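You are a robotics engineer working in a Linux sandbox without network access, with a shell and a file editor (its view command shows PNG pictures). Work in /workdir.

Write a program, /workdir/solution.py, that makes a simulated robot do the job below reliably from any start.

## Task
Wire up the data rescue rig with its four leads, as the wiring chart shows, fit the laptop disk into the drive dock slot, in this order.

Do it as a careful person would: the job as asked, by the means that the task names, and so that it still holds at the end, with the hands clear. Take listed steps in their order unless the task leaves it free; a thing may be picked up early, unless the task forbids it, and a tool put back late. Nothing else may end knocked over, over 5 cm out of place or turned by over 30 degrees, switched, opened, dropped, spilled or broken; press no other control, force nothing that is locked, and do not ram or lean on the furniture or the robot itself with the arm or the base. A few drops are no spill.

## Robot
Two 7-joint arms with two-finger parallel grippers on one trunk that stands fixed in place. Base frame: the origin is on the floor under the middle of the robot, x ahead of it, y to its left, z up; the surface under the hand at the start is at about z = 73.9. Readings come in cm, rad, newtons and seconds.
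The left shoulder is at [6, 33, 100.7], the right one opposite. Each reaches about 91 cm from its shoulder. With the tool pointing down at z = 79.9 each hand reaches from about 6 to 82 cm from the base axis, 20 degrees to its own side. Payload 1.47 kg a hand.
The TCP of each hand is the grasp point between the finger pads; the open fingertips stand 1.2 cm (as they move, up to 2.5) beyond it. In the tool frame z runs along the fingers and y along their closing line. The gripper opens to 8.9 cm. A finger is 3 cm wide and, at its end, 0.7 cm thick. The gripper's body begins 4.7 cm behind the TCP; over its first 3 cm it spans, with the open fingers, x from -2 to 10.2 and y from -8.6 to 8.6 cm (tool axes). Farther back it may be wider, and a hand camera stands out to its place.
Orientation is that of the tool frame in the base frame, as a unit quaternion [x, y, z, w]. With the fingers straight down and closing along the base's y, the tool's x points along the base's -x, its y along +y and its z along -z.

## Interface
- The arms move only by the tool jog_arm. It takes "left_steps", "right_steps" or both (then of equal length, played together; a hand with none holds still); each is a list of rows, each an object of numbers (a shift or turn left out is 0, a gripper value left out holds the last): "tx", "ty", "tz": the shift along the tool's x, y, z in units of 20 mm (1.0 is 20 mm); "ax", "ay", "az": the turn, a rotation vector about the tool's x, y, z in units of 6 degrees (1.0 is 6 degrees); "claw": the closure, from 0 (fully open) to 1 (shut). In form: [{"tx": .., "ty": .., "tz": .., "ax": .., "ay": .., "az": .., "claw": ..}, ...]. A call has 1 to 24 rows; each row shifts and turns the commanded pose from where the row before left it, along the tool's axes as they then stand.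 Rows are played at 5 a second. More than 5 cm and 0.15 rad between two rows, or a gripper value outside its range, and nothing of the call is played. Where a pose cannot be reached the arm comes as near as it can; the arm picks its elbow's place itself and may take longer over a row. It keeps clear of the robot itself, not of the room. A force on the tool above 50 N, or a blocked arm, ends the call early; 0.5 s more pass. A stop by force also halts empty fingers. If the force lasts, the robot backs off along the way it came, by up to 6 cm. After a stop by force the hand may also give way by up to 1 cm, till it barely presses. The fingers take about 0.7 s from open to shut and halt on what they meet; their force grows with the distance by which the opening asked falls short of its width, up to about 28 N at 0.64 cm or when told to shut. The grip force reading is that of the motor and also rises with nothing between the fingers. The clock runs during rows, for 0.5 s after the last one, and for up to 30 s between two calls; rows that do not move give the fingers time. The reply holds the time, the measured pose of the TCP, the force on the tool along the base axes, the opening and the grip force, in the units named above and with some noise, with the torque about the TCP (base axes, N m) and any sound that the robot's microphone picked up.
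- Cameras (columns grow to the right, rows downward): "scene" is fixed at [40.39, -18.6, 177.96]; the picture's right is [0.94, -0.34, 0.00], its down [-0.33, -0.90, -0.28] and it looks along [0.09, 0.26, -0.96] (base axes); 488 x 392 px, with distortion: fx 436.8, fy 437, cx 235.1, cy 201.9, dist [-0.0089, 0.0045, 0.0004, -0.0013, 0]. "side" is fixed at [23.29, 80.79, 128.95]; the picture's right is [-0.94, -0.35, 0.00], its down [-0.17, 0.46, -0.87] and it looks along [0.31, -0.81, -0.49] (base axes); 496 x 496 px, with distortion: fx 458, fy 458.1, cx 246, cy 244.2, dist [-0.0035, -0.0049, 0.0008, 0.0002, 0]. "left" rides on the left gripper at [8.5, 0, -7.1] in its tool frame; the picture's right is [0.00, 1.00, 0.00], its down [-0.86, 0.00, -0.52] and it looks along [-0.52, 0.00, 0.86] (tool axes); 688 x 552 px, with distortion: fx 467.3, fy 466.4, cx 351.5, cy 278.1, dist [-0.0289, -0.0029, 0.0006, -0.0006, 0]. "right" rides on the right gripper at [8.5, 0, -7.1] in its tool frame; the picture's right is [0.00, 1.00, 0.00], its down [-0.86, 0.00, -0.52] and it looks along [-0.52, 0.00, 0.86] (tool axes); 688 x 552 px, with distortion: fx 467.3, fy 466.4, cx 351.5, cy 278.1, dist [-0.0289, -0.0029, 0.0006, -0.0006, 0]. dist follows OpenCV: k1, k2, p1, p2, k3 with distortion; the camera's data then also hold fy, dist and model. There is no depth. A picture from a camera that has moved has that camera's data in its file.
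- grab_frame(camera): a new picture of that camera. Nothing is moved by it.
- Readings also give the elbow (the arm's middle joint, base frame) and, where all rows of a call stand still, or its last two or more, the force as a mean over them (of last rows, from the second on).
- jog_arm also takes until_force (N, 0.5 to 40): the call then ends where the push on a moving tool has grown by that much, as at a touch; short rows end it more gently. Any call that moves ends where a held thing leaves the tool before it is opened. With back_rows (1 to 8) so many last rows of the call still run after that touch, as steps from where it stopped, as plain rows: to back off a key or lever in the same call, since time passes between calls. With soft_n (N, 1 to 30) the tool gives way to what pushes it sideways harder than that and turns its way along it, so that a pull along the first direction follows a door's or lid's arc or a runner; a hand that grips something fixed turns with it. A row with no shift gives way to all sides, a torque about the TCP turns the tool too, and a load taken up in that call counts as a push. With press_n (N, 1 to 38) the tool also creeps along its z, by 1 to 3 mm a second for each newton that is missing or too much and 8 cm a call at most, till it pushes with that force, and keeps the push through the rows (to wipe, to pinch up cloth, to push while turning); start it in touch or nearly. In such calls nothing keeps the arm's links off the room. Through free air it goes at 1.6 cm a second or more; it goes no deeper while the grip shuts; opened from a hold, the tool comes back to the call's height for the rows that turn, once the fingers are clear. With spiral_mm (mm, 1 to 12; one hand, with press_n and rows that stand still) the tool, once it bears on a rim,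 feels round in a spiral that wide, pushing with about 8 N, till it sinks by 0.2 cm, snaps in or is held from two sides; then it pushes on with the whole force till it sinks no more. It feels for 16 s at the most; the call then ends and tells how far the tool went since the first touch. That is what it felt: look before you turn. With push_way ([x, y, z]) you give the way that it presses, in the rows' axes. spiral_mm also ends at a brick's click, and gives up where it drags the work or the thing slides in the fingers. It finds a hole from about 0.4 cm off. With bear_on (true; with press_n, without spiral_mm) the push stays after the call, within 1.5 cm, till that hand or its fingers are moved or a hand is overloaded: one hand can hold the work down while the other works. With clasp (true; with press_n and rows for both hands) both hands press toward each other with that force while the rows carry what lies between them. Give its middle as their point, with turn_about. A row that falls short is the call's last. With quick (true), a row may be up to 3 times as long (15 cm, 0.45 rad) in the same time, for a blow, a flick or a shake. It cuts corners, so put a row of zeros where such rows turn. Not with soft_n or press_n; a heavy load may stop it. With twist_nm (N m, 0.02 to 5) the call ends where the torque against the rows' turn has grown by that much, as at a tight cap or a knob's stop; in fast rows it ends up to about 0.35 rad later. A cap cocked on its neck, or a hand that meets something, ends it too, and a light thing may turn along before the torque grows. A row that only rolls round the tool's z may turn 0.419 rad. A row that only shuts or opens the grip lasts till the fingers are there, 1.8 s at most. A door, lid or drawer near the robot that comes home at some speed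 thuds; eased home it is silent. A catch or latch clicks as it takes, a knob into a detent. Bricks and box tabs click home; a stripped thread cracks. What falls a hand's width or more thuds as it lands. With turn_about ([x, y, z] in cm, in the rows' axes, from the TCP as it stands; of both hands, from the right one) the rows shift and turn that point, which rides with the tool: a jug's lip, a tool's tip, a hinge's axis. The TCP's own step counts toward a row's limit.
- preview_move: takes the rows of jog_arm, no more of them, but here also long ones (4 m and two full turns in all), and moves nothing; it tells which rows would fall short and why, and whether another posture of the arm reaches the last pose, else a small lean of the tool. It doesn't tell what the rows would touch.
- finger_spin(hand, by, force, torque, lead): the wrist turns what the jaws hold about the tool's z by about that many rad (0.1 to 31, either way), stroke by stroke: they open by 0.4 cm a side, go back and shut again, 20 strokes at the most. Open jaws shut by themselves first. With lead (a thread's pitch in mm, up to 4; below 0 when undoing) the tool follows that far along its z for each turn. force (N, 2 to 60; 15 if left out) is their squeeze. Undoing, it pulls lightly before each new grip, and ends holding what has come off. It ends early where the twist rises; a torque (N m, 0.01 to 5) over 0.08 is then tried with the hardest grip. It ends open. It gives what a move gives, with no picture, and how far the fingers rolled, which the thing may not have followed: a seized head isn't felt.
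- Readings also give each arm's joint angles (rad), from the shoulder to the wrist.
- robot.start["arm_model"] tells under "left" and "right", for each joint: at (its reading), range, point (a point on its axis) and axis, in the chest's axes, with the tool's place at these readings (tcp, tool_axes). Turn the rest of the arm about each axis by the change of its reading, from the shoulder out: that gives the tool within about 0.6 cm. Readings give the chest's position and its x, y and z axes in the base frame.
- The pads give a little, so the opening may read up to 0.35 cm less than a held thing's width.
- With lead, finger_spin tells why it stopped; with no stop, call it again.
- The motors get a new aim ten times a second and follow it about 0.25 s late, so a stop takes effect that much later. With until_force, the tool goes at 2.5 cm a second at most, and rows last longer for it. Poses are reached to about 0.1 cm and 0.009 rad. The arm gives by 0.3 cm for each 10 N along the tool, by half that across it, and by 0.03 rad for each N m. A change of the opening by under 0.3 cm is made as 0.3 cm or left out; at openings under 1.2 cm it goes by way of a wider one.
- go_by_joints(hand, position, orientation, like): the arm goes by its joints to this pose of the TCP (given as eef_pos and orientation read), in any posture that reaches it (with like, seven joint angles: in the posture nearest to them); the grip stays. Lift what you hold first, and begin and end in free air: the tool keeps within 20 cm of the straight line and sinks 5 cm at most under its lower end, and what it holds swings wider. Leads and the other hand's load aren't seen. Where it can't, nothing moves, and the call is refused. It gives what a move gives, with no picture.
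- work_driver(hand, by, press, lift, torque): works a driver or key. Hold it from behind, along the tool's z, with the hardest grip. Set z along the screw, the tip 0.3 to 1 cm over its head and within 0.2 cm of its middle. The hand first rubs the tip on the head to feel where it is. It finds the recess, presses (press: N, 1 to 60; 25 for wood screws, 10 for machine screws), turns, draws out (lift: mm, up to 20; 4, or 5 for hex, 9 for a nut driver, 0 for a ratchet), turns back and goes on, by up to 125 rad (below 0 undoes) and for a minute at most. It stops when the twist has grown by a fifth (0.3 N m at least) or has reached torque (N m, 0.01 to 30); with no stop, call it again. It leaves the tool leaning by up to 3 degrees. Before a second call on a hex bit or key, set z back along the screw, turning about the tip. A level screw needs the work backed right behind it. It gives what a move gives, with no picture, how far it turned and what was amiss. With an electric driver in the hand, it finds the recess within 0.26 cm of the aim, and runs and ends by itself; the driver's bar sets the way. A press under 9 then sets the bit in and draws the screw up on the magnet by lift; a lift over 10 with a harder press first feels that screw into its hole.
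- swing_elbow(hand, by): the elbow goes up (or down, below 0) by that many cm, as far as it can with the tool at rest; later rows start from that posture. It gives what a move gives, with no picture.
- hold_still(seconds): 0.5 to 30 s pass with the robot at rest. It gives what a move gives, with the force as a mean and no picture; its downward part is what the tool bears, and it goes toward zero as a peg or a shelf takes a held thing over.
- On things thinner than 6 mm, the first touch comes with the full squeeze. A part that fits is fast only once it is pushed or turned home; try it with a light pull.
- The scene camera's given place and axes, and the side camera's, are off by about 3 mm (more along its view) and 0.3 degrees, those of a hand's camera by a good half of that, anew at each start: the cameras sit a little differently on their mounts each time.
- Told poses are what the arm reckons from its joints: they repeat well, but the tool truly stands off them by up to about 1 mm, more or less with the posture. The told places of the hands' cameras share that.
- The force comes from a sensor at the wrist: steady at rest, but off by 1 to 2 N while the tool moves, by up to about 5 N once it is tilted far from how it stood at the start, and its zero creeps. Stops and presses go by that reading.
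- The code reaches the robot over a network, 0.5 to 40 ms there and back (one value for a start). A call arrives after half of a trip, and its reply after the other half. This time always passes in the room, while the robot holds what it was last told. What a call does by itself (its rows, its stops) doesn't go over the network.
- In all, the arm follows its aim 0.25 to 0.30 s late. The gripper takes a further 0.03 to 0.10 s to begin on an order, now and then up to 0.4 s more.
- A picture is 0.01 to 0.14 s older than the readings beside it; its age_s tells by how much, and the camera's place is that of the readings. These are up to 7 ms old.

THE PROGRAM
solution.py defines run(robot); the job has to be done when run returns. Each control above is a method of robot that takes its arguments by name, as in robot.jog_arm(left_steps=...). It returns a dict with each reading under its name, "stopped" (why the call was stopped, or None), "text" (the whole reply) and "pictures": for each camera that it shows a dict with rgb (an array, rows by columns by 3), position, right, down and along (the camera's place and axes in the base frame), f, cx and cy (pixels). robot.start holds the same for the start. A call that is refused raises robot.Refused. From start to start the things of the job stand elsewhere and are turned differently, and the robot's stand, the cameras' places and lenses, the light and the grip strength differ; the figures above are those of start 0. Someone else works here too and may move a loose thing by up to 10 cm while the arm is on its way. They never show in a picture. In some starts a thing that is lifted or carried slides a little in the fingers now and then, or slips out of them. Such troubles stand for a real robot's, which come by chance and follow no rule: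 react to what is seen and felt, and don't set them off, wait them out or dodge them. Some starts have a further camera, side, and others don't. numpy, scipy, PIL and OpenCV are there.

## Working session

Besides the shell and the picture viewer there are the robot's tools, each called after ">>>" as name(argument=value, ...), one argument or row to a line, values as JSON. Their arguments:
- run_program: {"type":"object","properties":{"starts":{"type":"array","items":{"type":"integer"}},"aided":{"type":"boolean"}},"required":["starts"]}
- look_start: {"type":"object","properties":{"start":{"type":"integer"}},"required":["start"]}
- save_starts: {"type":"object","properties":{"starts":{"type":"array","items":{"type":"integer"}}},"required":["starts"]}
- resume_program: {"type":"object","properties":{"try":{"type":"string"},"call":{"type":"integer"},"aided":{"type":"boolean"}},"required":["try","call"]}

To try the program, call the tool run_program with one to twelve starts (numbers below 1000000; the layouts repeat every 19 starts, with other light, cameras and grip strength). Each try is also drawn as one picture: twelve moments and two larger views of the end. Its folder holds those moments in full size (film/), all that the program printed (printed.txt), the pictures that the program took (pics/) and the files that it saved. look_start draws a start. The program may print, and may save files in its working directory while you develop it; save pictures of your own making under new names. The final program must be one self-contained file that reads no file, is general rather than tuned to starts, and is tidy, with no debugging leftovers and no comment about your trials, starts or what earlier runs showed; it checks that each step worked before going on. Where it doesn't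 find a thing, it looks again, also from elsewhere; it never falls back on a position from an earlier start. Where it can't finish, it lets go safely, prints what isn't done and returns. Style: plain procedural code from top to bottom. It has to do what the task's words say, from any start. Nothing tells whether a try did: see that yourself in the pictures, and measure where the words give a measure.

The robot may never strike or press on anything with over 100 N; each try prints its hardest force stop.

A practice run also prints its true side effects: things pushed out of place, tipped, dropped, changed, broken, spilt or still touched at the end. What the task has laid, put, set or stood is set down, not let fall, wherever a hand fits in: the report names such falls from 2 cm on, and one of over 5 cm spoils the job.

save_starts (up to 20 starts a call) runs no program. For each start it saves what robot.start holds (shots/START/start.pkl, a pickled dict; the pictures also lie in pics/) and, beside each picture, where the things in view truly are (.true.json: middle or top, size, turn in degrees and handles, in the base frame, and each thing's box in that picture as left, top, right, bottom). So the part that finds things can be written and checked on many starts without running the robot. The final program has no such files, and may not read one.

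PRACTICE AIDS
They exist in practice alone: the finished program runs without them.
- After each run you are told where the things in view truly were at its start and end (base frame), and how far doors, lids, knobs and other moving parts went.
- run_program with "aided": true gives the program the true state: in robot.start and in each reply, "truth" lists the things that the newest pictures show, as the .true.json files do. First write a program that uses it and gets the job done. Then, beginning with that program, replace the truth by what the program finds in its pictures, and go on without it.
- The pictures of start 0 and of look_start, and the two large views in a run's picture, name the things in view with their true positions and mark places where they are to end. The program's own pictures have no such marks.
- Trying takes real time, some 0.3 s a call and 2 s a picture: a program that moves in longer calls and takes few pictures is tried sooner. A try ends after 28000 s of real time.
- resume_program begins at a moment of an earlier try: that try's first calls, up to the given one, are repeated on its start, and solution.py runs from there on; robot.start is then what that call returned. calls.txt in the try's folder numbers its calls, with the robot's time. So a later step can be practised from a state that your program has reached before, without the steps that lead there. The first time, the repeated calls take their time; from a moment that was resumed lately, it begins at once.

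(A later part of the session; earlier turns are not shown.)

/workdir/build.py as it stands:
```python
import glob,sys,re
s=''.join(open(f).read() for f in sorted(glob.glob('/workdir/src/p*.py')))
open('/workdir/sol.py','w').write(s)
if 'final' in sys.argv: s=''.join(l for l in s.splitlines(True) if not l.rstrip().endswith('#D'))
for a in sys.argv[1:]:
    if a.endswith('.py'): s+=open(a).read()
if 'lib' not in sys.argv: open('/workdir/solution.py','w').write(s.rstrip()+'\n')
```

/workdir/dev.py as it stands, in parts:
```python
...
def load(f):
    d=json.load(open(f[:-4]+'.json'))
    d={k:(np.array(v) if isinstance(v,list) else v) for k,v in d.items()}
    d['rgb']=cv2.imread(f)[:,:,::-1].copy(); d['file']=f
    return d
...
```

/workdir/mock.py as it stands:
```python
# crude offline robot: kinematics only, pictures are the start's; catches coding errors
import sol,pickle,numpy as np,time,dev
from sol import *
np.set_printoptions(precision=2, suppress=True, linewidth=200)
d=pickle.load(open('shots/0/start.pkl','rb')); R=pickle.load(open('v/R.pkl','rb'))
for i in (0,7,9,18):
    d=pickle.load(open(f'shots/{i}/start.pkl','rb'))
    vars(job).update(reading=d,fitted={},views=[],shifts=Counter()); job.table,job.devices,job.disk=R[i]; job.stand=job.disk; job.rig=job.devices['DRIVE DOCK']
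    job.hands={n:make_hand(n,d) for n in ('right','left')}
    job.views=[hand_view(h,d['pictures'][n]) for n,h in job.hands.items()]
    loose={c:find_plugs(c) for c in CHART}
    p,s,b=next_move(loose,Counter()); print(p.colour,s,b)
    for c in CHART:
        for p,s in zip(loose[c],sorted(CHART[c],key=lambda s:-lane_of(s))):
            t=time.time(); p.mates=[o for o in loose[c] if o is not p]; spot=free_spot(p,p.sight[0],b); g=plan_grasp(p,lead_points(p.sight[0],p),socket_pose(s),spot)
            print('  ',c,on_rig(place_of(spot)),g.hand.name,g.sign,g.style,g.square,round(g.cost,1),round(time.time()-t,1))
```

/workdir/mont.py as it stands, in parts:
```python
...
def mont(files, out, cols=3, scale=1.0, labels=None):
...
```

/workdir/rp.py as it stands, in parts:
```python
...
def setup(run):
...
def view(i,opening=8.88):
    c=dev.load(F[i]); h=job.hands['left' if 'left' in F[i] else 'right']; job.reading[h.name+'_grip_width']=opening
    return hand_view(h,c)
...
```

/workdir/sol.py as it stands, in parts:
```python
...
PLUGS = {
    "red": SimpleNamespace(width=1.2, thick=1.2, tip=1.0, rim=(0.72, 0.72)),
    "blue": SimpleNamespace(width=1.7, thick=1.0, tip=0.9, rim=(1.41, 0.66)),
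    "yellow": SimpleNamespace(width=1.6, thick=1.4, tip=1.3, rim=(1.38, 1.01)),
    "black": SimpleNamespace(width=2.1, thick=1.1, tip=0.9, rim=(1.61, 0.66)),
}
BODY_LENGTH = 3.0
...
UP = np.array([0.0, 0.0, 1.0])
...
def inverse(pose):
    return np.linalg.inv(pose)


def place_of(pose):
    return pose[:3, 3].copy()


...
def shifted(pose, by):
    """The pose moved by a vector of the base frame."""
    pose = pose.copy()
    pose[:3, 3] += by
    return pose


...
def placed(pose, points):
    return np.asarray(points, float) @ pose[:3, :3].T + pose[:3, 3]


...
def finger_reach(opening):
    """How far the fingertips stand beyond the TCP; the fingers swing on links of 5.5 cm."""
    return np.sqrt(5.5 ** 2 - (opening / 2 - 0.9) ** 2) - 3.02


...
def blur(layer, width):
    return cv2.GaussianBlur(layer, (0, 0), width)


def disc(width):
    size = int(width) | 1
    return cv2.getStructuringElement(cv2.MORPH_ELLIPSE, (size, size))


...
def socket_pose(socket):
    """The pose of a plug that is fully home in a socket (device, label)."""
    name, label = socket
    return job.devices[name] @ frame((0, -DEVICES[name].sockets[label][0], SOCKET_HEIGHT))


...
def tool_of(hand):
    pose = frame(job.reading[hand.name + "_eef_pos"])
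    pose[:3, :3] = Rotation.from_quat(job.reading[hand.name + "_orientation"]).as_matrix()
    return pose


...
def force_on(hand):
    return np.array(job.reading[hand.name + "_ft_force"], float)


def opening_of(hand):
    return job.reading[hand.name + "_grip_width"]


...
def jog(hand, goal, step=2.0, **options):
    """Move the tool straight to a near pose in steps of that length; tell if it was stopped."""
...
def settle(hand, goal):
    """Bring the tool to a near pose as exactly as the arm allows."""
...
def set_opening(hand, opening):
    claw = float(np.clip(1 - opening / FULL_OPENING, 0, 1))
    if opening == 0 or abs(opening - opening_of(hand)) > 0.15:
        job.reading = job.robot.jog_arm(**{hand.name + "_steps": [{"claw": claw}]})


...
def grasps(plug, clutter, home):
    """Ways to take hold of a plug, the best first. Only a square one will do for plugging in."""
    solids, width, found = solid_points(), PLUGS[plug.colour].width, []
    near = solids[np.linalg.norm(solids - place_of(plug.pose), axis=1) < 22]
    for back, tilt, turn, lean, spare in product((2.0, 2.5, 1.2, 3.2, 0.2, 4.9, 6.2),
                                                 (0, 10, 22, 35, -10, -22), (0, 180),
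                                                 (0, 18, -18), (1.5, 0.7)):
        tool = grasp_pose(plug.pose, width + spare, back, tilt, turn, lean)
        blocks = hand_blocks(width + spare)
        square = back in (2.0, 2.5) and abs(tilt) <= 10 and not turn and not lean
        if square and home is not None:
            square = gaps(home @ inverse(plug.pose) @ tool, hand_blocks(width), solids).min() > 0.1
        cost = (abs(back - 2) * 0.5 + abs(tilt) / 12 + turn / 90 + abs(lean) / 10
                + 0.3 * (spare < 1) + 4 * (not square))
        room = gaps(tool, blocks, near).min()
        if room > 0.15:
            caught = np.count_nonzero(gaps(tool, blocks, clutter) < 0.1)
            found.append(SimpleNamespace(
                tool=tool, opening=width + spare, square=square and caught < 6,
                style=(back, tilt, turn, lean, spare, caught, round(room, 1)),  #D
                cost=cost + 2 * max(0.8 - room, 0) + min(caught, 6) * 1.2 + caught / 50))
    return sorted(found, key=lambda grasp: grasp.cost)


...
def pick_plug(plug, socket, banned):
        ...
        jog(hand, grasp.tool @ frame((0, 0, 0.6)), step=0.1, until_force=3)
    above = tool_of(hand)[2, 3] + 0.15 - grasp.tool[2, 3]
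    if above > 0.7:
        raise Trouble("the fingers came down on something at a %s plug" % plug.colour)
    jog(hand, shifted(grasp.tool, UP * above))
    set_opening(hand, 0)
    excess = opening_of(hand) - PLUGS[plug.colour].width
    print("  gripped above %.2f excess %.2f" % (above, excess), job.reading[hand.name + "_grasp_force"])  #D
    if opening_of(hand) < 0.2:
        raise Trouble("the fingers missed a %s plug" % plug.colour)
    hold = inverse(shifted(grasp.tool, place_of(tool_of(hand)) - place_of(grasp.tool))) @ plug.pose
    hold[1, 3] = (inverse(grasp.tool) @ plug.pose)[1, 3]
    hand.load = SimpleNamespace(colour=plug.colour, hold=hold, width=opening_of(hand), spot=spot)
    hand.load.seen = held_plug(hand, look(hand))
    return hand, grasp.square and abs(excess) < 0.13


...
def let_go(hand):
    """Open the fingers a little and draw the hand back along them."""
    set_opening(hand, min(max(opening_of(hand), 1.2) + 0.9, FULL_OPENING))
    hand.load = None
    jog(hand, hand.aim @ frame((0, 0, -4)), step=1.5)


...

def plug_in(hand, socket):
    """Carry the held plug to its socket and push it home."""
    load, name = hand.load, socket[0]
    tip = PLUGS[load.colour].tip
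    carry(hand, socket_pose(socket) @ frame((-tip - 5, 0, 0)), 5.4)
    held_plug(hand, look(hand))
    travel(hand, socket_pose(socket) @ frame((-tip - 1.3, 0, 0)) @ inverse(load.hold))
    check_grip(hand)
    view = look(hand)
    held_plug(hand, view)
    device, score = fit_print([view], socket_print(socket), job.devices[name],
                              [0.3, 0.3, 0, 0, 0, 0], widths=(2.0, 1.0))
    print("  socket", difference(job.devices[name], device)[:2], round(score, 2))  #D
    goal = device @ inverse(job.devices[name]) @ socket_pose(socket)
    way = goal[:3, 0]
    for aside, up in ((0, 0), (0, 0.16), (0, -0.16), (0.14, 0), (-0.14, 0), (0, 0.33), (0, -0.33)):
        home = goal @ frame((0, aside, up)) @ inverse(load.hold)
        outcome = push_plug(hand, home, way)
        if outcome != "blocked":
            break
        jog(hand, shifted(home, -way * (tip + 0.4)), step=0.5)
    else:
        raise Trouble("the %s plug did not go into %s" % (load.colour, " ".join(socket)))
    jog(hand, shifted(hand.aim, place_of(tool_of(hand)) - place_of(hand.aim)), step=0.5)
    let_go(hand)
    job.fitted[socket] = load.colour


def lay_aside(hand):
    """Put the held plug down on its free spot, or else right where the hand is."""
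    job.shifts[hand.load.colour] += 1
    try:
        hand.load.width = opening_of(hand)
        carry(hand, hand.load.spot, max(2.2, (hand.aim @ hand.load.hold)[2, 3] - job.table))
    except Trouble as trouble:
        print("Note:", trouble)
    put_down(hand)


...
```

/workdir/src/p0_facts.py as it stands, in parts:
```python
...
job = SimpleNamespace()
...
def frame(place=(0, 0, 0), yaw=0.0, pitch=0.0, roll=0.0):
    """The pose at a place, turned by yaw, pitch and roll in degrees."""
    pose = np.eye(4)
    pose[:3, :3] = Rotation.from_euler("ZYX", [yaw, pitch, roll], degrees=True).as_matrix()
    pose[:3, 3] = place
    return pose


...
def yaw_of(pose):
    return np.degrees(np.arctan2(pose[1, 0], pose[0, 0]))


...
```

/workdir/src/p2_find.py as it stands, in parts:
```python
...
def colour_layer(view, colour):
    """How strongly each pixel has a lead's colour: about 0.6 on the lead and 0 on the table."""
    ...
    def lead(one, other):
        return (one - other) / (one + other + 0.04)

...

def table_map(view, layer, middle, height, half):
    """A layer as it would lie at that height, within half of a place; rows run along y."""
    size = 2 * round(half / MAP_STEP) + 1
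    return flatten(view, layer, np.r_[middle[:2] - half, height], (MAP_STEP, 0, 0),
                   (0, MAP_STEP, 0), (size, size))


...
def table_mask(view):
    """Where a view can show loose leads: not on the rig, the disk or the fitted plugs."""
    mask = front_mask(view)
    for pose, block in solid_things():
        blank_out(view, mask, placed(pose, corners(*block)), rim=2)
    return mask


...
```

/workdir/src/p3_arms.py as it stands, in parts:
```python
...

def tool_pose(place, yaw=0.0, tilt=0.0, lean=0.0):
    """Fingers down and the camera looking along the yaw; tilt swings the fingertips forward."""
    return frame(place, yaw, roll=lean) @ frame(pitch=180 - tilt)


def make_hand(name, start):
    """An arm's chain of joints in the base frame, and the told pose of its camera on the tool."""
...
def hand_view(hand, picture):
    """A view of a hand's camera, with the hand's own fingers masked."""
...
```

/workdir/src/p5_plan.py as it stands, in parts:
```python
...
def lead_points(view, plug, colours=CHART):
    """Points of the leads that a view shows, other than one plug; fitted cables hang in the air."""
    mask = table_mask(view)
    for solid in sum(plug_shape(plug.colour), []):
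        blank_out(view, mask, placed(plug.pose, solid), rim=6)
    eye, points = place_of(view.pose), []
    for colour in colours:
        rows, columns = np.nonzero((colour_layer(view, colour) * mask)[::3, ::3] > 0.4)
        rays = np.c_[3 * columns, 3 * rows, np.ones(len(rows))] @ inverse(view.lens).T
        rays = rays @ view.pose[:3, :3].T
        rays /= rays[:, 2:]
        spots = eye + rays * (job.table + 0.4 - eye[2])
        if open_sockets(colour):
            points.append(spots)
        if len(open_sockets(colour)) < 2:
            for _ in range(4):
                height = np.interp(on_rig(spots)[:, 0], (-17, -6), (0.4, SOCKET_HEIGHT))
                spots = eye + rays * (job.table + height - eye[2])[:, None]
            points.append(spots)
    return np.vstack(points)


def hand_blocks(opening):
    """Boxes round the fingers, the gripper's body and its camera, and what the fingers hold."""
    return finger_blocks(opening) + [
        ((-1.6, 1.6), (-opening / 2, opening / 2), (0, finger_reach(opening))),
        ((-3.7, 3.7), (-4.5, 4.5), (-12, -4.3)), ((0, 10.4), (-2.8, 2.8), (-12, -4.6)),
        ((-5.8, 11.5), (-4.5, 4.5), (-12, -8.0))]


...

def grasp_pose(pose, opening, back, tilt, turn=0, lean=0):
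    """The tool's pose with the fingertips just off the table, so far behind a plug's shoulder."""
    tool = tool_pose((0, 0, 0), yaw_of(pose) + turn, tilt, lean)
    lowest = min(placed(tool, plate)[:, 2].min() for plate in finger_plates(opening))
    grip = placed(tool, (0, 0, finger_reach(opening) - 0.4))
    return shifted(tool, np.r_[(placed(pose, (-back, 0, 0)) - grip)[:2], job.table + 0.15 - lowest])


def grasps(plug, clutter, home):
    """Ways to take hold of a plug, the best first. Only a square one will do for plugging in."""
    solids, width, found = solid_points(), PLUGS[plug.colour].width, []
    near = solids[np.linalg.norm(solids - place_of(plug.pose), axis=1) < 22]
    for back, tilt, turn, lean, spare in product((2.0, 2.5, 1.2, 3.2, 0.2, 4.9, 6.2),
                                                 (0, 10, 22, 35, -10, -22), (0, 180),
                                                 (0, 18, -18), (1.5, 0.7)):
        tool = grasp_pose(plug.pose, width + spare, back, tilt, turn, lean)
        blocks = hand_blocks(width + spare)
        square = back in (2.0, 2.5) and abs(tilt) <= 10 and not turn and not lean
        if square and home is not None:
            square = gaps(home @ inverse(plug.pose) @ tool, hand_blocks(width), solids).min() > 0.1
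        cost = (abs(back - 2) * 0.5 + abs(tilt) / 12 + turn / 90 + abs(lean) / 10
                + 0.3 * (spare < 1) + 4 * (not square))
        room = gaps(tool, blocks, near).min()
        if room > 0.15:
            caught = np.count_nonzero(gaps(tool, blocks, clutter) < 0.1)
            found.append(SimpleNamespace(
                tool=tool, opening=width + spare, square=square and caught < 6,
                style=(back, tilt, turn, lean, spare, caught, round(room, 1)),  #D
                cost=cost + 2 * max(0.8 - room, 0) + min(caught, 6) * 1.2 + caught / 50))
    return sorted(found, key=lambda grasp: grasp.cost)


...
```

View /workdir/v/a.png

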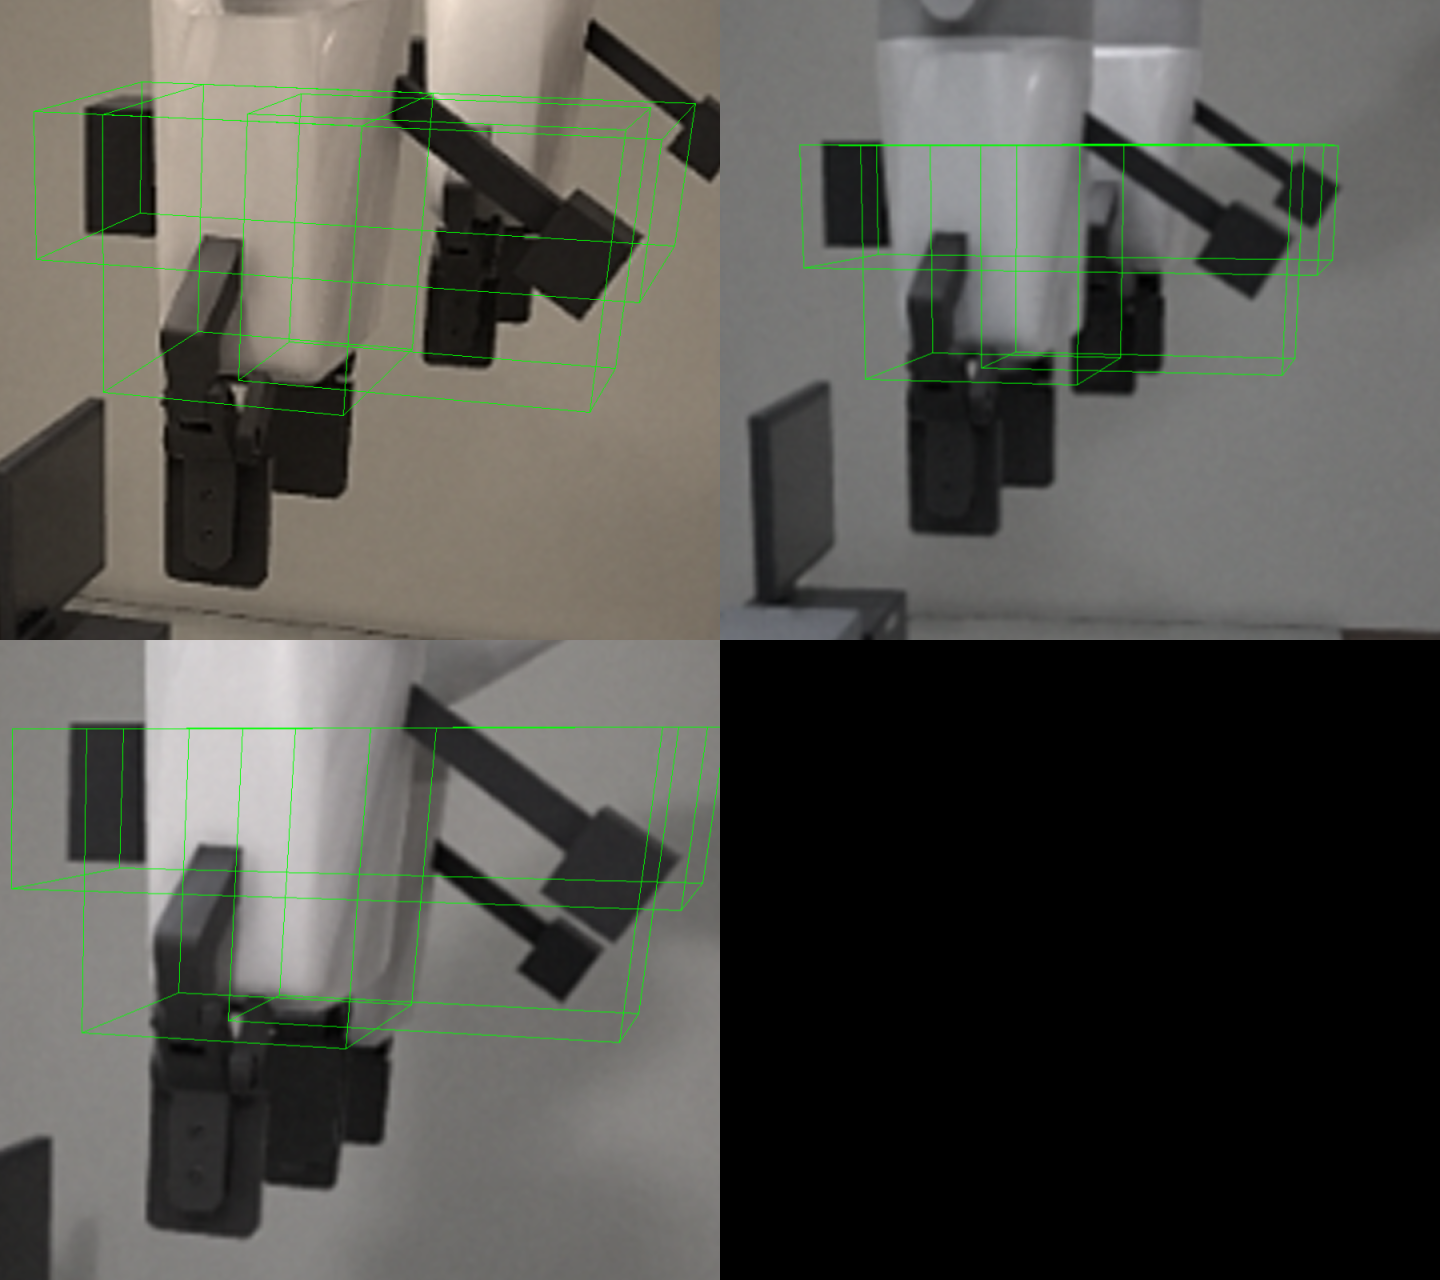

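View /workdir/v/b.png

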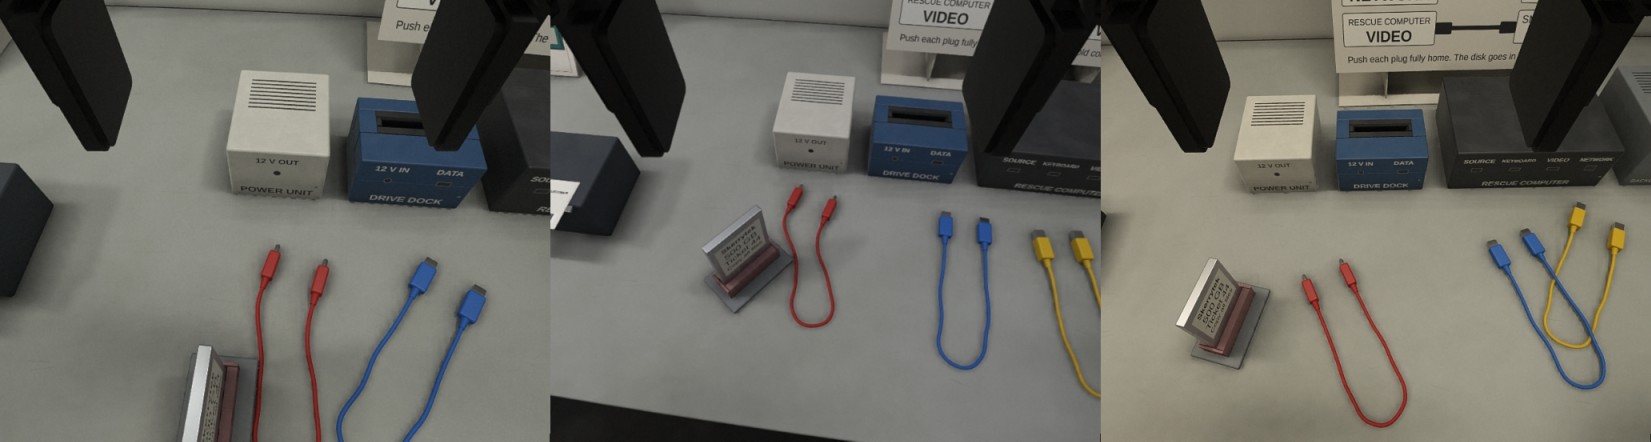

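```bash
cd /workdir && python - <<'E'
p='src/p5_plan.py'; s=open(p).read()
s=s.replace('''        ((-3.7, 3.7), (-4.5, 4.5), (-12, -4.3)), ((0, 10.4), (-2.8, 2.8), (-12, -4.6)),
        ((-5.8, 11.5), (-4.5, 4.5), (-12, -8.0))]''','''        ((-3.2, 3.2), (-4.5, 4.5), (-12, -4.4)), ((6.6, 11.4), (-2.0, 2.0), (-12, -6.1)),
        ((-5.4, 6.6), (-2.5, 2.5), (-12, -8.0))]''')
s=s.replace('''        rows, columns = np.nonzero((colour_layer(view, colour) * mask)[::3, ::3] > 0.4)
''','''        rows, columns = np.nonzero((lead_mask(view, colour) * mask)[::3, ::3])
''')
s=s.replace('def grasp_pose(pose, opening, back, tilt, turn=0, lean=0):','def grasp_pose(pose, opening, back, tilt, turn=0):').replace('yaw_of(pose) + turn, tilt, lean)','yaw_of(pose) + turn, tilt)')
s=s.replace('''    for back, tilt, turn, lean, spare in product((2.0, 2.5, 1.2, 3.2, 0.2, 4.9, 6.2),
                                                 (0, 10, 22, 35, -10, -22), (0, 180),
                                                 (0, 18, -18), (1.5, 0.7)):
        tool = grasp_pose(plug.pose, width + spare, back, tilt, turn, lean)''','''    for back, tilt, turn, spare in product((2.0, 2.5, 1.2, 3.2, 0.2, 4.9, 6.2),
                                           (0, 10, 22, 35, -10, -22), (0, 180), (1.5, 0.7)):
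        tool = grasp_pose(plug.pose, width + spare, back, tilt, turn)''')
s=s.replace(' and not turn and not lean',' and not turn').replace('''        cost = (abs(back - 2) * 0.5 + abs(tilt) / 12 + turn / 90 + abs(lean) / 10
                + 0.3 * (spare < 1) + 4 * (not square))''','''        cost = (abs(back - 2) * 0.5 + abs(tilt) / 12 + turn / 90 + 0.3 * (spare < 1)
                + (4 + 3 * job.shifts[plug.colour]) * (not square))''').replace('turn, lean, spare, caught','turn, spare, caught').replace('square=square and caught < 6,','square=square,')
open(p,'w').write(s)
p='src/p3_arms.py'; s=open(p).read()
s=s.replace('def tool_pose(place, yaw=0.0, tilt=0.0, lean=0.0):','def tool_pose(place, yaw=0.0, tilt=0.0):').replace('frame(place, yaw, roll=lean) @ frame(pitch=180 - tilt)','frame(place, yaw, pitch=180 - tilt)')
open(p,'w').write(s)
p='src/p2_find.py'; s=open(p).read()
s=s.replace('''def table_map(''','''def lead_mask(view, colour):
    """The pixels of a lead. Of the black one only those at a sharp edge, which shadows lack."""
    mask = colour_layer(view, colour) > 0.4
    if colour == "black":
        smooth = blur(view.rgb, 0.9)
        mask &= smooth.max(2) < 0.5 * cv2.dilate(smooth.min(2), disc(11))
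    return mask


def table_map(''',1)
open(p,'w').write(s)
E
python build.py lib; cat > t4.py <<'E'
from rp import *
F=setup('008'); N={int(f.split('/')[-1][:3]):i for i,f in enumerate(F)}
ims=[]
def add(v):
    a=((v.rgb.clip(0,1.2)/1.2)**.6*255).astype(np.uint8)[:,:,::-1].copy(); a[(lead_mask(v,'black')*table_mask(v))>0]=(255,0,255); ims.append(a[::-1,::-1].copy())
for k,o in ((66,2.7),(69,2.7),(432,3.2),(543,3.1),(500,3.6),(549,8.88)): add(view(N[k],o))
R=pickle.load(open('v/R.pkl','rb'))
for i in (2,5,8,11,14,17):
    d=pickle.load(open(f'shots/{i}/start.pkl','rb')); job.reading=d; job.table,job.devices,job.disk=R[i]; job.stand=job.disk; job.rig=job.devices['DRIVE DOCK']
    add(hand_view(make_hand('right',d),d['pictures']['right']))
mont(ims,'v/a.png',4,.6)
E
python t4.py; python mock.py
```

```text
 found red [(array([-13.74,   9.92]), 26, 1.57), (array([-11.66,   5.33]), 26, 1.55)]
 found blue [(array([ -9.3 , -14.35]), 18, 1.64), (array([ -7.69, -19.15]), 19, 1.55)]
 found yellow [(array([ -4.05, -27.25]), -28, 1.65), (array([ -7.44, -31.56]), -24, 1.57)]
 found black [(array([-13.46, -48.59]), 10, 1.99), (array([-15.01, -38.63]), 10, 1.98)]
red ('POWER UNIT', '12 V OUT') (inf, inf)
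   red [-10.     9.92   0.6 ] left -1 (2.0, 0, 0, 1.5, np.int64(0), np.float64(1.8)) True 0.8 0.5
   red [-10.     5.33   0.6 ] left -1 (2.0, 0, 0, 1.5, np.int64(0), np.float64(5.5)) True 0.4 0.5
   blue [ -8.   -14.35   0.5 ] left -1 (2.0, 0, 0, 1.5, np.int64(0), np.float64(5.9)) True 0.1 0.4
   blue [ -8.   -19.15   0.5 ] left -1 (2.0, 0, 0, 1.5, np.int64(0), np.float64(4.4)) True 0.1 0.4
   yellow [ -6.   -26.25   0.7 ] right -1 (2.5, 0, 0, 1.5, np.int64(0), np.float64(1.3)) True 0.2 0.4
   yellow [ -8.   -32.56   0.7 ] right -1 (2.0, 0, 0, 1.5, np.int64(0), np.float64(4.1)) True 0.1 0.4
   black [-13.   -38.63   0.55] left -1 (2.0, 0, 0, 1.5, np.int64(0), np.float64(9.0)) True 0.0 0.3
   black [-13.   -48.59   0.55] right -1 (2.0, 0, 0, 1.5, np.int64(0), np.float64(9.0)) True 1.7 0.8
 found red [(array([-17.68,   3.08]), 0, 1.78), (array([-18.27,  -1.9 ]), 0, 1.74)]
 found blue [(array([-5.63,  2.56]), 23, 1.32), (array([-4.03, -2.2 ]), 22, 1.31)]
 found yellow [(array([ -6.54, -23.59]), 33, 1.51), (array([ -4.24, -28.02]), 32, 1.45)]
 found black [(array([-16.32, -36.77]), 29, 1.74), (array([-12.49, -45.95]), 29, 1.72)]
red ('POWER UNIT', '12 V OUT') (inf, inf)
   red [-16.     3.08   0.6 ] left -1 (2.0, 0, 0, 1.5, np.int64(0), np.float64(9.0)) True 0.3 0.6
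   red [-10.   -4.9   0.6] left -1 (2.5, 10, 0, 0.7, np.int64(0), np.float64(9.0)) True 1.4 0.4
   blue [-6.    2.56  0.5 ] left -1 (2.0, 0, 0, 1.5, np.int64(0), np.float64(3.2)) True 0.0 0.4
   blue [-6.  -2.2  0.5] left -1 (2.0, 0, 0, 1.5, np.int64(0), np.float64(1.6)) True 0.4 0.6
   yellow [ -8.   -22.59   0.7 ] right 1 (2.0, 10, 0, 1.5, np.int64(0), np.float64(4.5)) True 3.3 0.8
   yellow [ -6.   -29.02   0.7 ] right 1 (2.5, 0, 0, 1.5, np.int64(0), np.float64(1.7)) True 2.0 0.6
   black [-16.   -36.77   0.55] right 1 (2.0, 10, 0, 1.5, np.int64(0), np.float64(9.0)) True 4.0 0.6
   black [-10.   -45.95   0.55] right 1 (2.0, 0, 0, 1.5, np.int64(0), np.float64(8.6)) True 0.9 0.5
 found red [(array([-7.07, 13.47]), -19, 1.79), (array([-8.3 ,  8.58]), -19, 1.78)]
 found blue [(array([-7.14, -2.24]), -35, 1.8), (array([-9.74, -6.48]), -35, 1.76)]
 found yellow [(array([ -3.65, -29.61]), 29, 1.78), (array([ -6.24, -25.09]), 26, 1.62)]
 found black [(array([ -7.97, -47.04]), -29, 1.96), (array([ -4.03, -38.69]), -27, 1.91)]
red ('DRIVE DOCK', '12 V IN') (inf, inf)
   red [-8.   13.47  0.6 ] left -1 (2.0, 0, 180, 1.5, np.int64(0), np.float64(1.2)) False 6.0 0.8
   red [-8.    8.58  0.6 ] left 1 (2.0, 0, 0, 1.5, np.int64(0), np.float64(2.7)) True 2.0 0.8
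   blue [-8.   -1.24  0.5 ] right -1 (2.0, 0, 0, 1.5, np.int64(0), np.float64(3.8)) True 0.0 0.4
   blue [-8.   -7.48  0.5 ] right -1 (2.0, 0, 0, 1.5, np.int64(0), np.float64(6.3)) True 0.0 0.4
   yellow [ -6.   -25.09   0.7 ] left -1 (2.5, 0, 0, 1.5, np.int64(0), np.float64(3.3)) True 0.2 0.4
   yellow [ -6.   -29.61   0.7 ] left -1 (2.5, 0, 0, 1.5, np.int64(0), np.float64(0.9)) True 0.8 0.5
   black [ -6.   -38.69   0.55] right -1 (2.5, 0, 0, 1.5, np.int64(0), np.float64(0.6)) True 0.7 0.4
   black [ -8.   -47.04   0.55] right -1 (2.0, 0, 0, 1.5, np.int64(0), np.float64(4.0)) True 0.4 0.5
 found red [(array([-3.87, 14.91]), -21, 1.56), (array([-5.19, 10.08]), -22, 1.5)]
 found blue [(array([-5.69, -4.73]), -11, 1.92), (array([-6.05, -9.73]), -11, 1.9)]
 found yellow [(array([ -7.58, -16.61]), -1, 1.86), (array([ -7.07, -21.65]), -2, 1.83)]
 found black [(array([-18.07, -41.52]), -17, 1.94), (array([-16.41, -31.59]), -17, 1.92)]
red ('DRIVE DOCK', '12 V IN') (inf, inf)
   red [-8.   25.91  0.6 ] left -1 (2.0, 0, 180, 1.5, np.int64(0), np.float64(1.2)) False 6.0 0.4
   red [-6.   10.08  0.6 ] left -1 (2.0, 10, 0, 1.5, np.int64(0), np.float64(2.0)) True 2.5 0.7
   blue [-6.   -4.73  0.5 ] right -1 (2.0, 0, 0, 1.5, np.int64(0), np.float64(3.7)) True 0.0 0.4
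   blue [-6.   -9.73  0.5 ] right -1 (2.5, 0, 0, 1.5, np.int64(0), np.float64(4.0)) True 0.2 0.4
   yellow [ -8.   -16.61   0.7 ] right -1 (2.0, 0, 0, 1.5, np.int64(0), np.float64(4.7)) True 0.1 0.4
   yellow [ -8.   -21.65   0.7 ] right -1 (2.0, 0, 0, 1.5, np.int64(0), np.float64(4.3)) True 0.3 0.5
   black [-16.   -31.59   0.55] right -1 (2.5, 0, 0, 1.5, np.int64(0), np.float64(9.0)) True 0.2 0.3
   black [-16.   -41.52   0.55] right -1 (2.0, 0, 0, 1.5, np.int64(0), np.float64(9.0)) True 1.6 0.7
```

View /workdir/v/a.png

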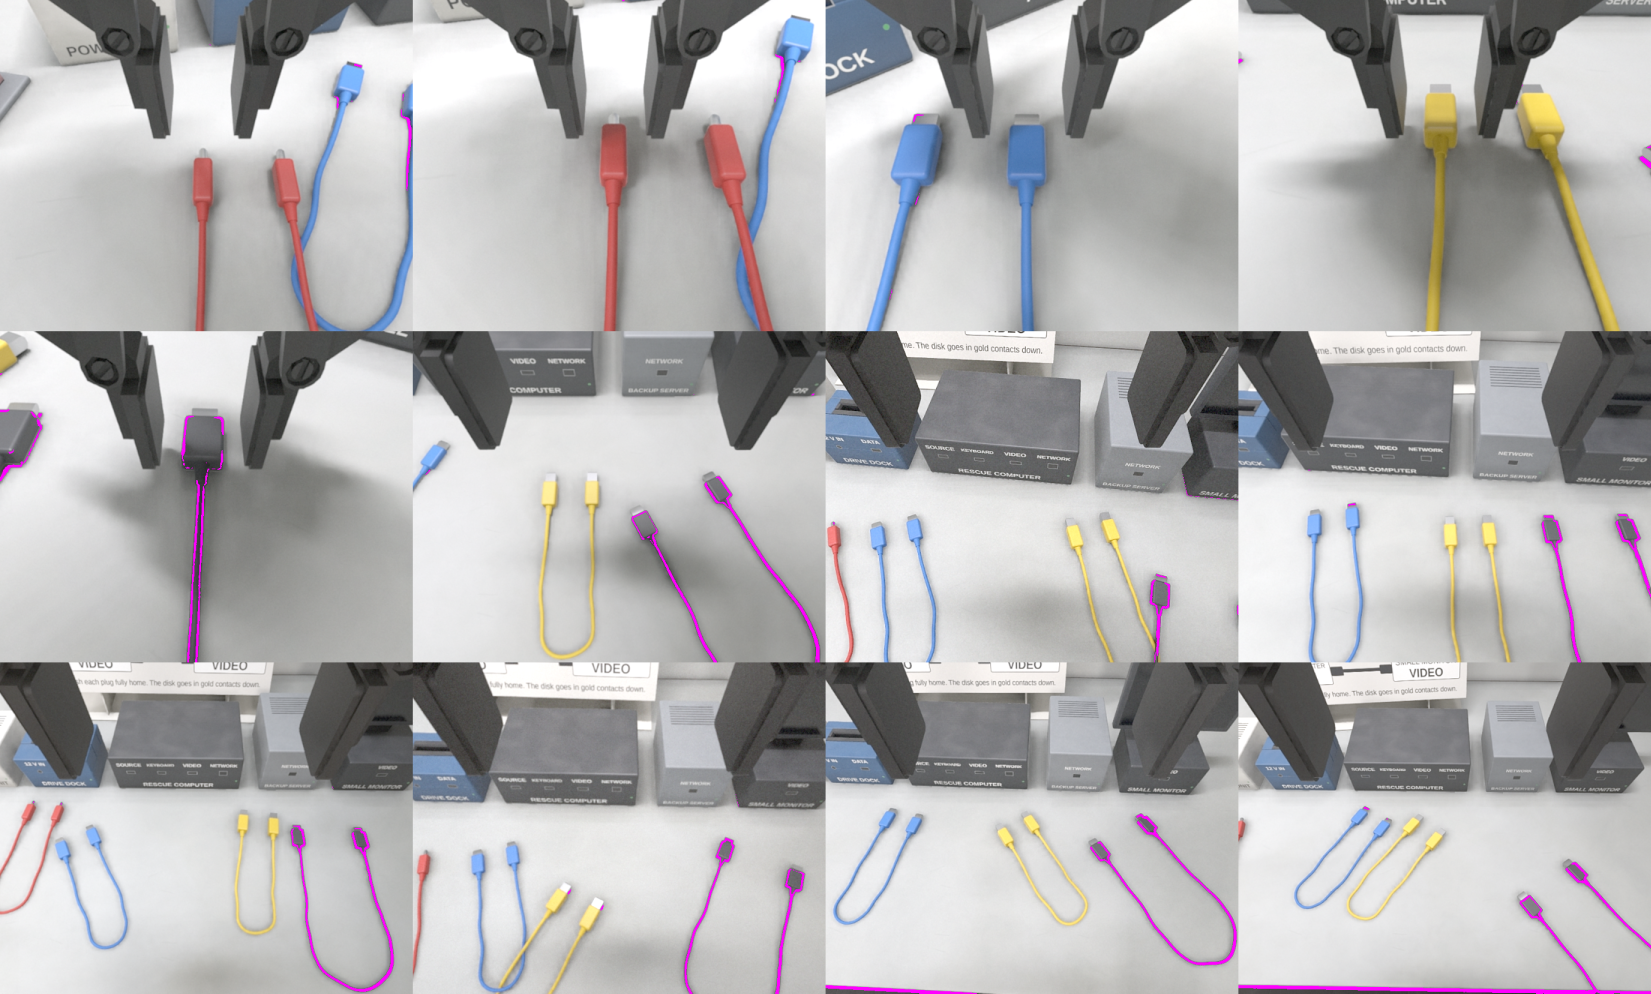

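```bash
cd /workdir && python - <<'E'
p='src/p5_plan.py'; s=open(p).read()
s=s.replace('and abs(tilt) <= 10 and not turn','and abs(tilt) <= 10').replace('turn / 90 +','turn / 50 +')
s=s.replace('spare, caught, round(room, 1))','spare, int(caught), round(float(room), 1))')
open(p,'w').write(s)
p='src/p6_leads.py'; s=open(p).read()
s=s.replace('''    goal = device @ inverse(job.devices[name]) @ socket_pose(socket)
''','''    goal = socket_pose(socket)
    if score > 0.7:
        goal = device @ inverse(job.devices[name]) @ goal
''')
s=s.replace('''    jog(hand, shifted(hand.aim, place_of(tool_of(hand)) - place_of(hand.aim)), step=0.5)
    let_go(hand)
    job.fitted[socket] = load.colour
''','''    ease_off(hand)
    if outcome != "home":
        press_home(hand, goal)
    let_go(hand)
    job.fitted[socket] = load.colour
''')
s=s.replace('''def plug_in(hand, socket):''','''def ease_off(hand):
    jog(hand, shifted(hand.aim, place_of(tool_of(hand)) - place_of(hand.aim)), step=0.5)


def press_home(hand, goal):
    """Press on the back of a plug that stands part way in, with a finger each side of its cable."""
    plug, way = PLUGS[hand.load.colour], goal[:3, 0]
    set_opening(hand, plug.width + 0.9)
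    home = shifted(tool_pose(placed(goal, (-BODY_LENGTH - 1.55, 0, 0)), yaw_of(hand.aim) + 180),
                   UP * (finger_reach(0.8) - 1.1))
    jog(hand, shifted(hand.aim, -way * (plug.tip + 2.5)), step=1.0)
    settle(hand, shifted(home, -way * (plug.tip + 0.2)))
    set_opening(hand, 0.8)
    at_rest = force_on(hand)
    for _ in range(16):
        stopped = jog(hand, shifted(hand.aim, 0.2 * way))
        push = (at_rest - force_on(hand)) @ way
        lack = (place_of(home) - place_of(tool_of(hand))) @ way
        print("P%.2f:%.0f" % (lack, push), "snap" * ("snap" in job.reading["text"]), end="")  #D
        if stopped or push > 40 or lack < -0.5:
            break
    print()  #D
    jog(hand, shifted(home, -way * 0.6), step=0.5)


def plug_in(hand, socket):''')
s=s.replace('''    job.shifts[hand.load.colour] += 1
    try:''','''    if opening_of(hand) < 0.2:
        let_go(hand)
        return
    job.shifts[hand.load.colour] += 1
    try:''')
open(p,'w').write(s)
E
cat > debug.py <<'E'


import pickle as _pickle, copy as _copy
_log, _look, _run = [], look, run
def look(hand):
    view = _look(hand)
    print("#%d" % len(_log), end="")
    _log.append(_copy.deepcopy(dict(hand=hand.name, mount=hand.mount, opening=opening_of(hand), load=hand.load and vars(hand.load),
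        job={k: v for k, v in vars(job).items() if k in ("table", "devices", "fitted", "stand", "disk", "rig")})))
    return view
class _Spy:
    def __init__(self, robot): self._robot = robot
    def __getattr__(self, name):
        thing = getattr(self._robot, name)
        if name in ("start", "Refused"): return thing
        def call(**k):
            r = thing(**k)
            if r.get("stopped") and "until_force" not in k: print("  STOP", name, r["stopped"])
            for line in r["text"].splitlines():
                if line.startswith(("sound", "heard", "microphone")) and "snap" not in line: print("  SOUND", line)
            return r
        return call
def run(robot):
    np.set_printoptions(precision=2, suppress=True, linewidth=200, legacy="1.25")
    try:
        _run(_Spy(robot))
    finally:
        _pickle.dump(_log, open("log.pkl", "wb"))
        print("\n" * 1, "END", len(job.fitted), round(job.reading["clock"]), " " * 4000)
E
cat > build.py <<'E'
import glob,sys,re
s=''.join(open(f).read() for f in sorted(glob.glob('/workdir/src/p*.py')))
open('/workdir/sol.py','w').write(s)
if 'final' in sys.argv: s=''.join(l for l in s.splitlines(True) if not l.rstrip().endswith('#D'))
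for a in sys.argv[1:]:
    if a.endswith('.py'): s+=open(a).read()
if 'final' not in sys.argv: s+=open('/workdir/debug.py').read()
if 'lib' not in sys.argv: open('/workdir/solution.py','w').write(s.rstrip()+'\n')
E
sed -i '/np.set_printoptions/d' src/p7_disk.py; python build.py; python -c "import numpy;print(numpy.__version__)"; grep -rh -i "snap" runs/00[456]*/printed.txt | head -3 | cut -c1-300; cat pr.sh
```

```text
2.3.5
   >> ['heard: snap']
   >> ['heard: snap']
   >> ['heard: snap']
#!/bin/bash
sed -E 's/np\.(float|int)(64|32)//g; s/array//g; s/ +/ /g; s/[()]//g' /workdir/runs/$1*/printed.txt
```

>>> run_program(
  starts=[20,26,28],
)

```text
start 20: the program ran to its end; ended at 465 s after 385 calls; force stops 0; side effects: none; picture: runs/009_start20/film.png
truly, at the start (base frame, cm): red power lead middle [35.7, 11.8, 74.8]; red power plug middle [46.6, 11.6, 75.0], turned -104.0 degrees; red power plug middle [45.3, 6.7, 75.1], turned -104.0 degrees; blue data lead middle [42.4, 3.0, 74.7]; blue data plug middle [52.3, -1.7, 74.9], turned -128.0 degrees; blue data plug middle [49.2, -5.6, 74.9], turned -128.0 degrees; yellow network lead middle [32.5, -26.4, 74.8]; yellow network plug middle [43.4, -24.2, 75.1], turned -92.0 degrees; yellow network plug middle [43.2, -29.2, 75.1], turned -92.0 degrees; black video lead middle [28.9, -44.8, 74.7]; black video plug middle [39.0, -34.9, 75.0], turned -66.0 degrees; black video plug middle [43.0, -44.1, 75.0], turned -66.0 degrees; laptop disk middle [55.6, 27.5, 80.2], turned -26.0 degrees; drive dock slot top [64.3, 1.3, 78.8], turned -92.0 degrees; drive stand middle [55.6, 27.5, 75.8], turned -26.0 degrees
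truly, at the end (base frame, cm): red power lead middle [48.1, 10.4, 76.8]; red power plug middle [58.5, 15.6, 78.9], turned -92.0 degrees; red power plug middle [58.0, 4.4, 78.9], turned -93.0 degrees; blue data lead middle [47.3, -5.7, 77.0]; blue data plug middle [57.7, -1.2, 78.9], turned -92.0 degrees; blue data plug middle [57.3, -11.1, 78.9], turned -93.0 degrees; yellow network lead middle [46.3, -32.1, 76.9]; yellow network plug middle [56.8, -26.7, 78.9], turned -92.0 degrees; yellow network plug middle [56.3, -38.3, 78.9], turned -93.0 degrees; black video lead middle [45.9, -37.0, 77.0]; black video plug middle [56.8, -21.5, 78.9], turned -92.0 degrees; black video plug middle [55.5, -53.3, 78.9], turned -93.0 degrees; laptop disk middle [64.3, 1.4, 83.8], turned -92.0 degrees; drive dock slot top [64.3, 1.3, 78.8], turned -92.0 degrees; return label middle [46.8, 46.6, 82.0], turned -92.0 degrees; label feeder middle [51.9, 46.4, 78.2], turned -92.0 degrees

start 26: the program ran to its end; ended at 626 s after 507 calls; force stops 0; side effects: none; picture: runs/009_start26/film.png
truly, at the start (base frame, cm): red power lead middle [39.2, 9.9, 74.7]; red power plug middle [49.8, 12.4, 75.0], turned -90.0 degrees; red power plug middle [49.8, 7.4, 75.0], turned -90.0 degrees; blue data lead middle [53.5, 5.6, 74.7]; blue data plug middle [61.9, 12.9, 74.9], turned -66.0 degrees; blue data plug middle [63.9, 8.3, 74.9], turned -66.0 degrees; yellow network lead middle [56.7, -21.4, 74.8]; yellow network plug middle [64.2, -13.2, 75.1], turned -56.0 degrees; yellow network plug middle [67.0, -17.4, 75.1], turned -56.0 degrees; black video lead middle [46.8, -38.4, 74.7]; black video plug middle [55.9, -27.5, 75.0], turned -61.0 degrees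; black video plug middle [60.8, -36.2, 75.0], turned -61.0 degrees; laptop disk middle [49.9, 32.0, 80.1], turned 35.0 degrees; drive dock slot top [73.9, 11.8, 78.8], turned -84.0 degrees; drive stand middle [49.9, 32.0, 75.8], turned 35.0 degrees; return label middle [49.6, 53.8, 82.0], turned -84.0 degrees
truly, at the end (base frame, cm): red power lead middle [56.5, 18.4, 76.5]; red power plug middle [65.9, 24.9, 78.9], turned -83.0 degrees; red power plug middle [67.2, 13.8, 78.8], turned -84.0 degrees; blue data lead middle [58.3, 1.6, 76.9]; blue data plug middle [67.8, 8.2, 78.9], turned -84.0 degrees; blue data plug middle [68.9, -1.6, 78.9], turned -84.0 degrees; yellow network lead middle [62.0, -24.8, 76.2]; yellow network plug middle [70.8, -17.1, 78.9], turned -82.0 degrees; yellow network plug middle [72.2, -28.7, 78.9], turned -84.0 degrees; black video lead middle [61.7, -29.0, 76.7]; black video plug middle [70.1, -11.9, 78.9], turned -84.0 degrees; black video plug middle [73.7, -43.6, 78.9], turned -84.0 degrees; laptop disk middle [58.3, 10.5, 76.9], turned -71.0 degrees; drive dock slot top [73.9, 11.8, 78.8], turned -84.0 degrees; return label middle [49.6, 53.8, 82.0], turned -84.0 degrees; drive stand middle [49.9, 32.0, 75.8], turned 35.0 degrees

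start 28: the program ran to its end; ended at 608 s after 465 calls; force stops 0; side effects: none; picture: runs/009_start28/film.png
truly, at the start (base frame, cm): red power lead middle [38.8, 30.7, 74.5]; red power plug middle [49.9, 31.6, 74.8], turned -109.0 degrees; red power plug middle [48.3, 26.9, 74.8], turned -109.0 degrees; blue data lead middle [38.5, 21.0, 74.5]; blue data plug middle [48.5, 16.7, 74.7], turned -126.0 degrees; blue data plug middle [45.6, 12.6, 74.7], turned -126.0 degrees; yellow network lead middle [38.9, -14.6, 74.8]; yellow network plug middle [47.5, -7.2, 74.9], turned -64.0 degrees; yellow network plug middle [49.6, -11.9, 74.9], turned -61.0 degrees; black video lead middle [34.7, -17.3, 74.5]; black video plug middle [48.4, -20.1, 74.8], turned -117.0 degrees; black video plug middle [43.8, -28.0, 74.8], turned -118.0 degrees; laptop disk middle [36.1, 36.2, 79.9], turned -5.0 degrees; drive dock slot top [62.3, 16.8, 78.6], turned -95.0 degrees; drive stand middle [36.1, 36.2, 75.6], turned -5.0 degrees; wiring chart middle [82.0, -3.6, 91.3], turned -98.0 degrees
truly, at the end (base frame, cm): red power lead middle [46.6, 25.3, 76.7]; red power plug middle [57.0, 31.2, 78.7], turned -95.0 degrees; red power plug middle [56.1, 20.1, 78.7], turned -95.0 degrees; blue data lead middle [45.0, 10.5, 76.8]; blue data plug middle [55.6, 14.5, 78.7], turned -95.0 degrees; blue data plug middle [54.8, 4.7, 78.7], turned -95.0 degrees; yellow network lead middle [42.4, -9.3, 75.8]; yellow network plug middle [53.7, -10.9, 78.7], turned -95.0 degrees; yellow network plug middle [48.1, -2.4, 75.1], turned -55.0 degrees; black video lead middle [33.2, -21.7, 74.5]; black video plug middle [48.0, -20.3, 74.8], turned -96.0 degrees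; black video plug middle [44.1, -29.1, 74.8], turned -101.0 degrees; laptop disk middle [36.0, 36.3, 79.9], turned -5.0 degrees; drive dock slot top [62.3, 16.8, 78.6], turned -95.0 degrees; drive stand middle [36.0, 36.3, 75.6], turned -5.0 degrees; return label middle [46.6, 62.7, 81.8], turned -95.0 degrees
```

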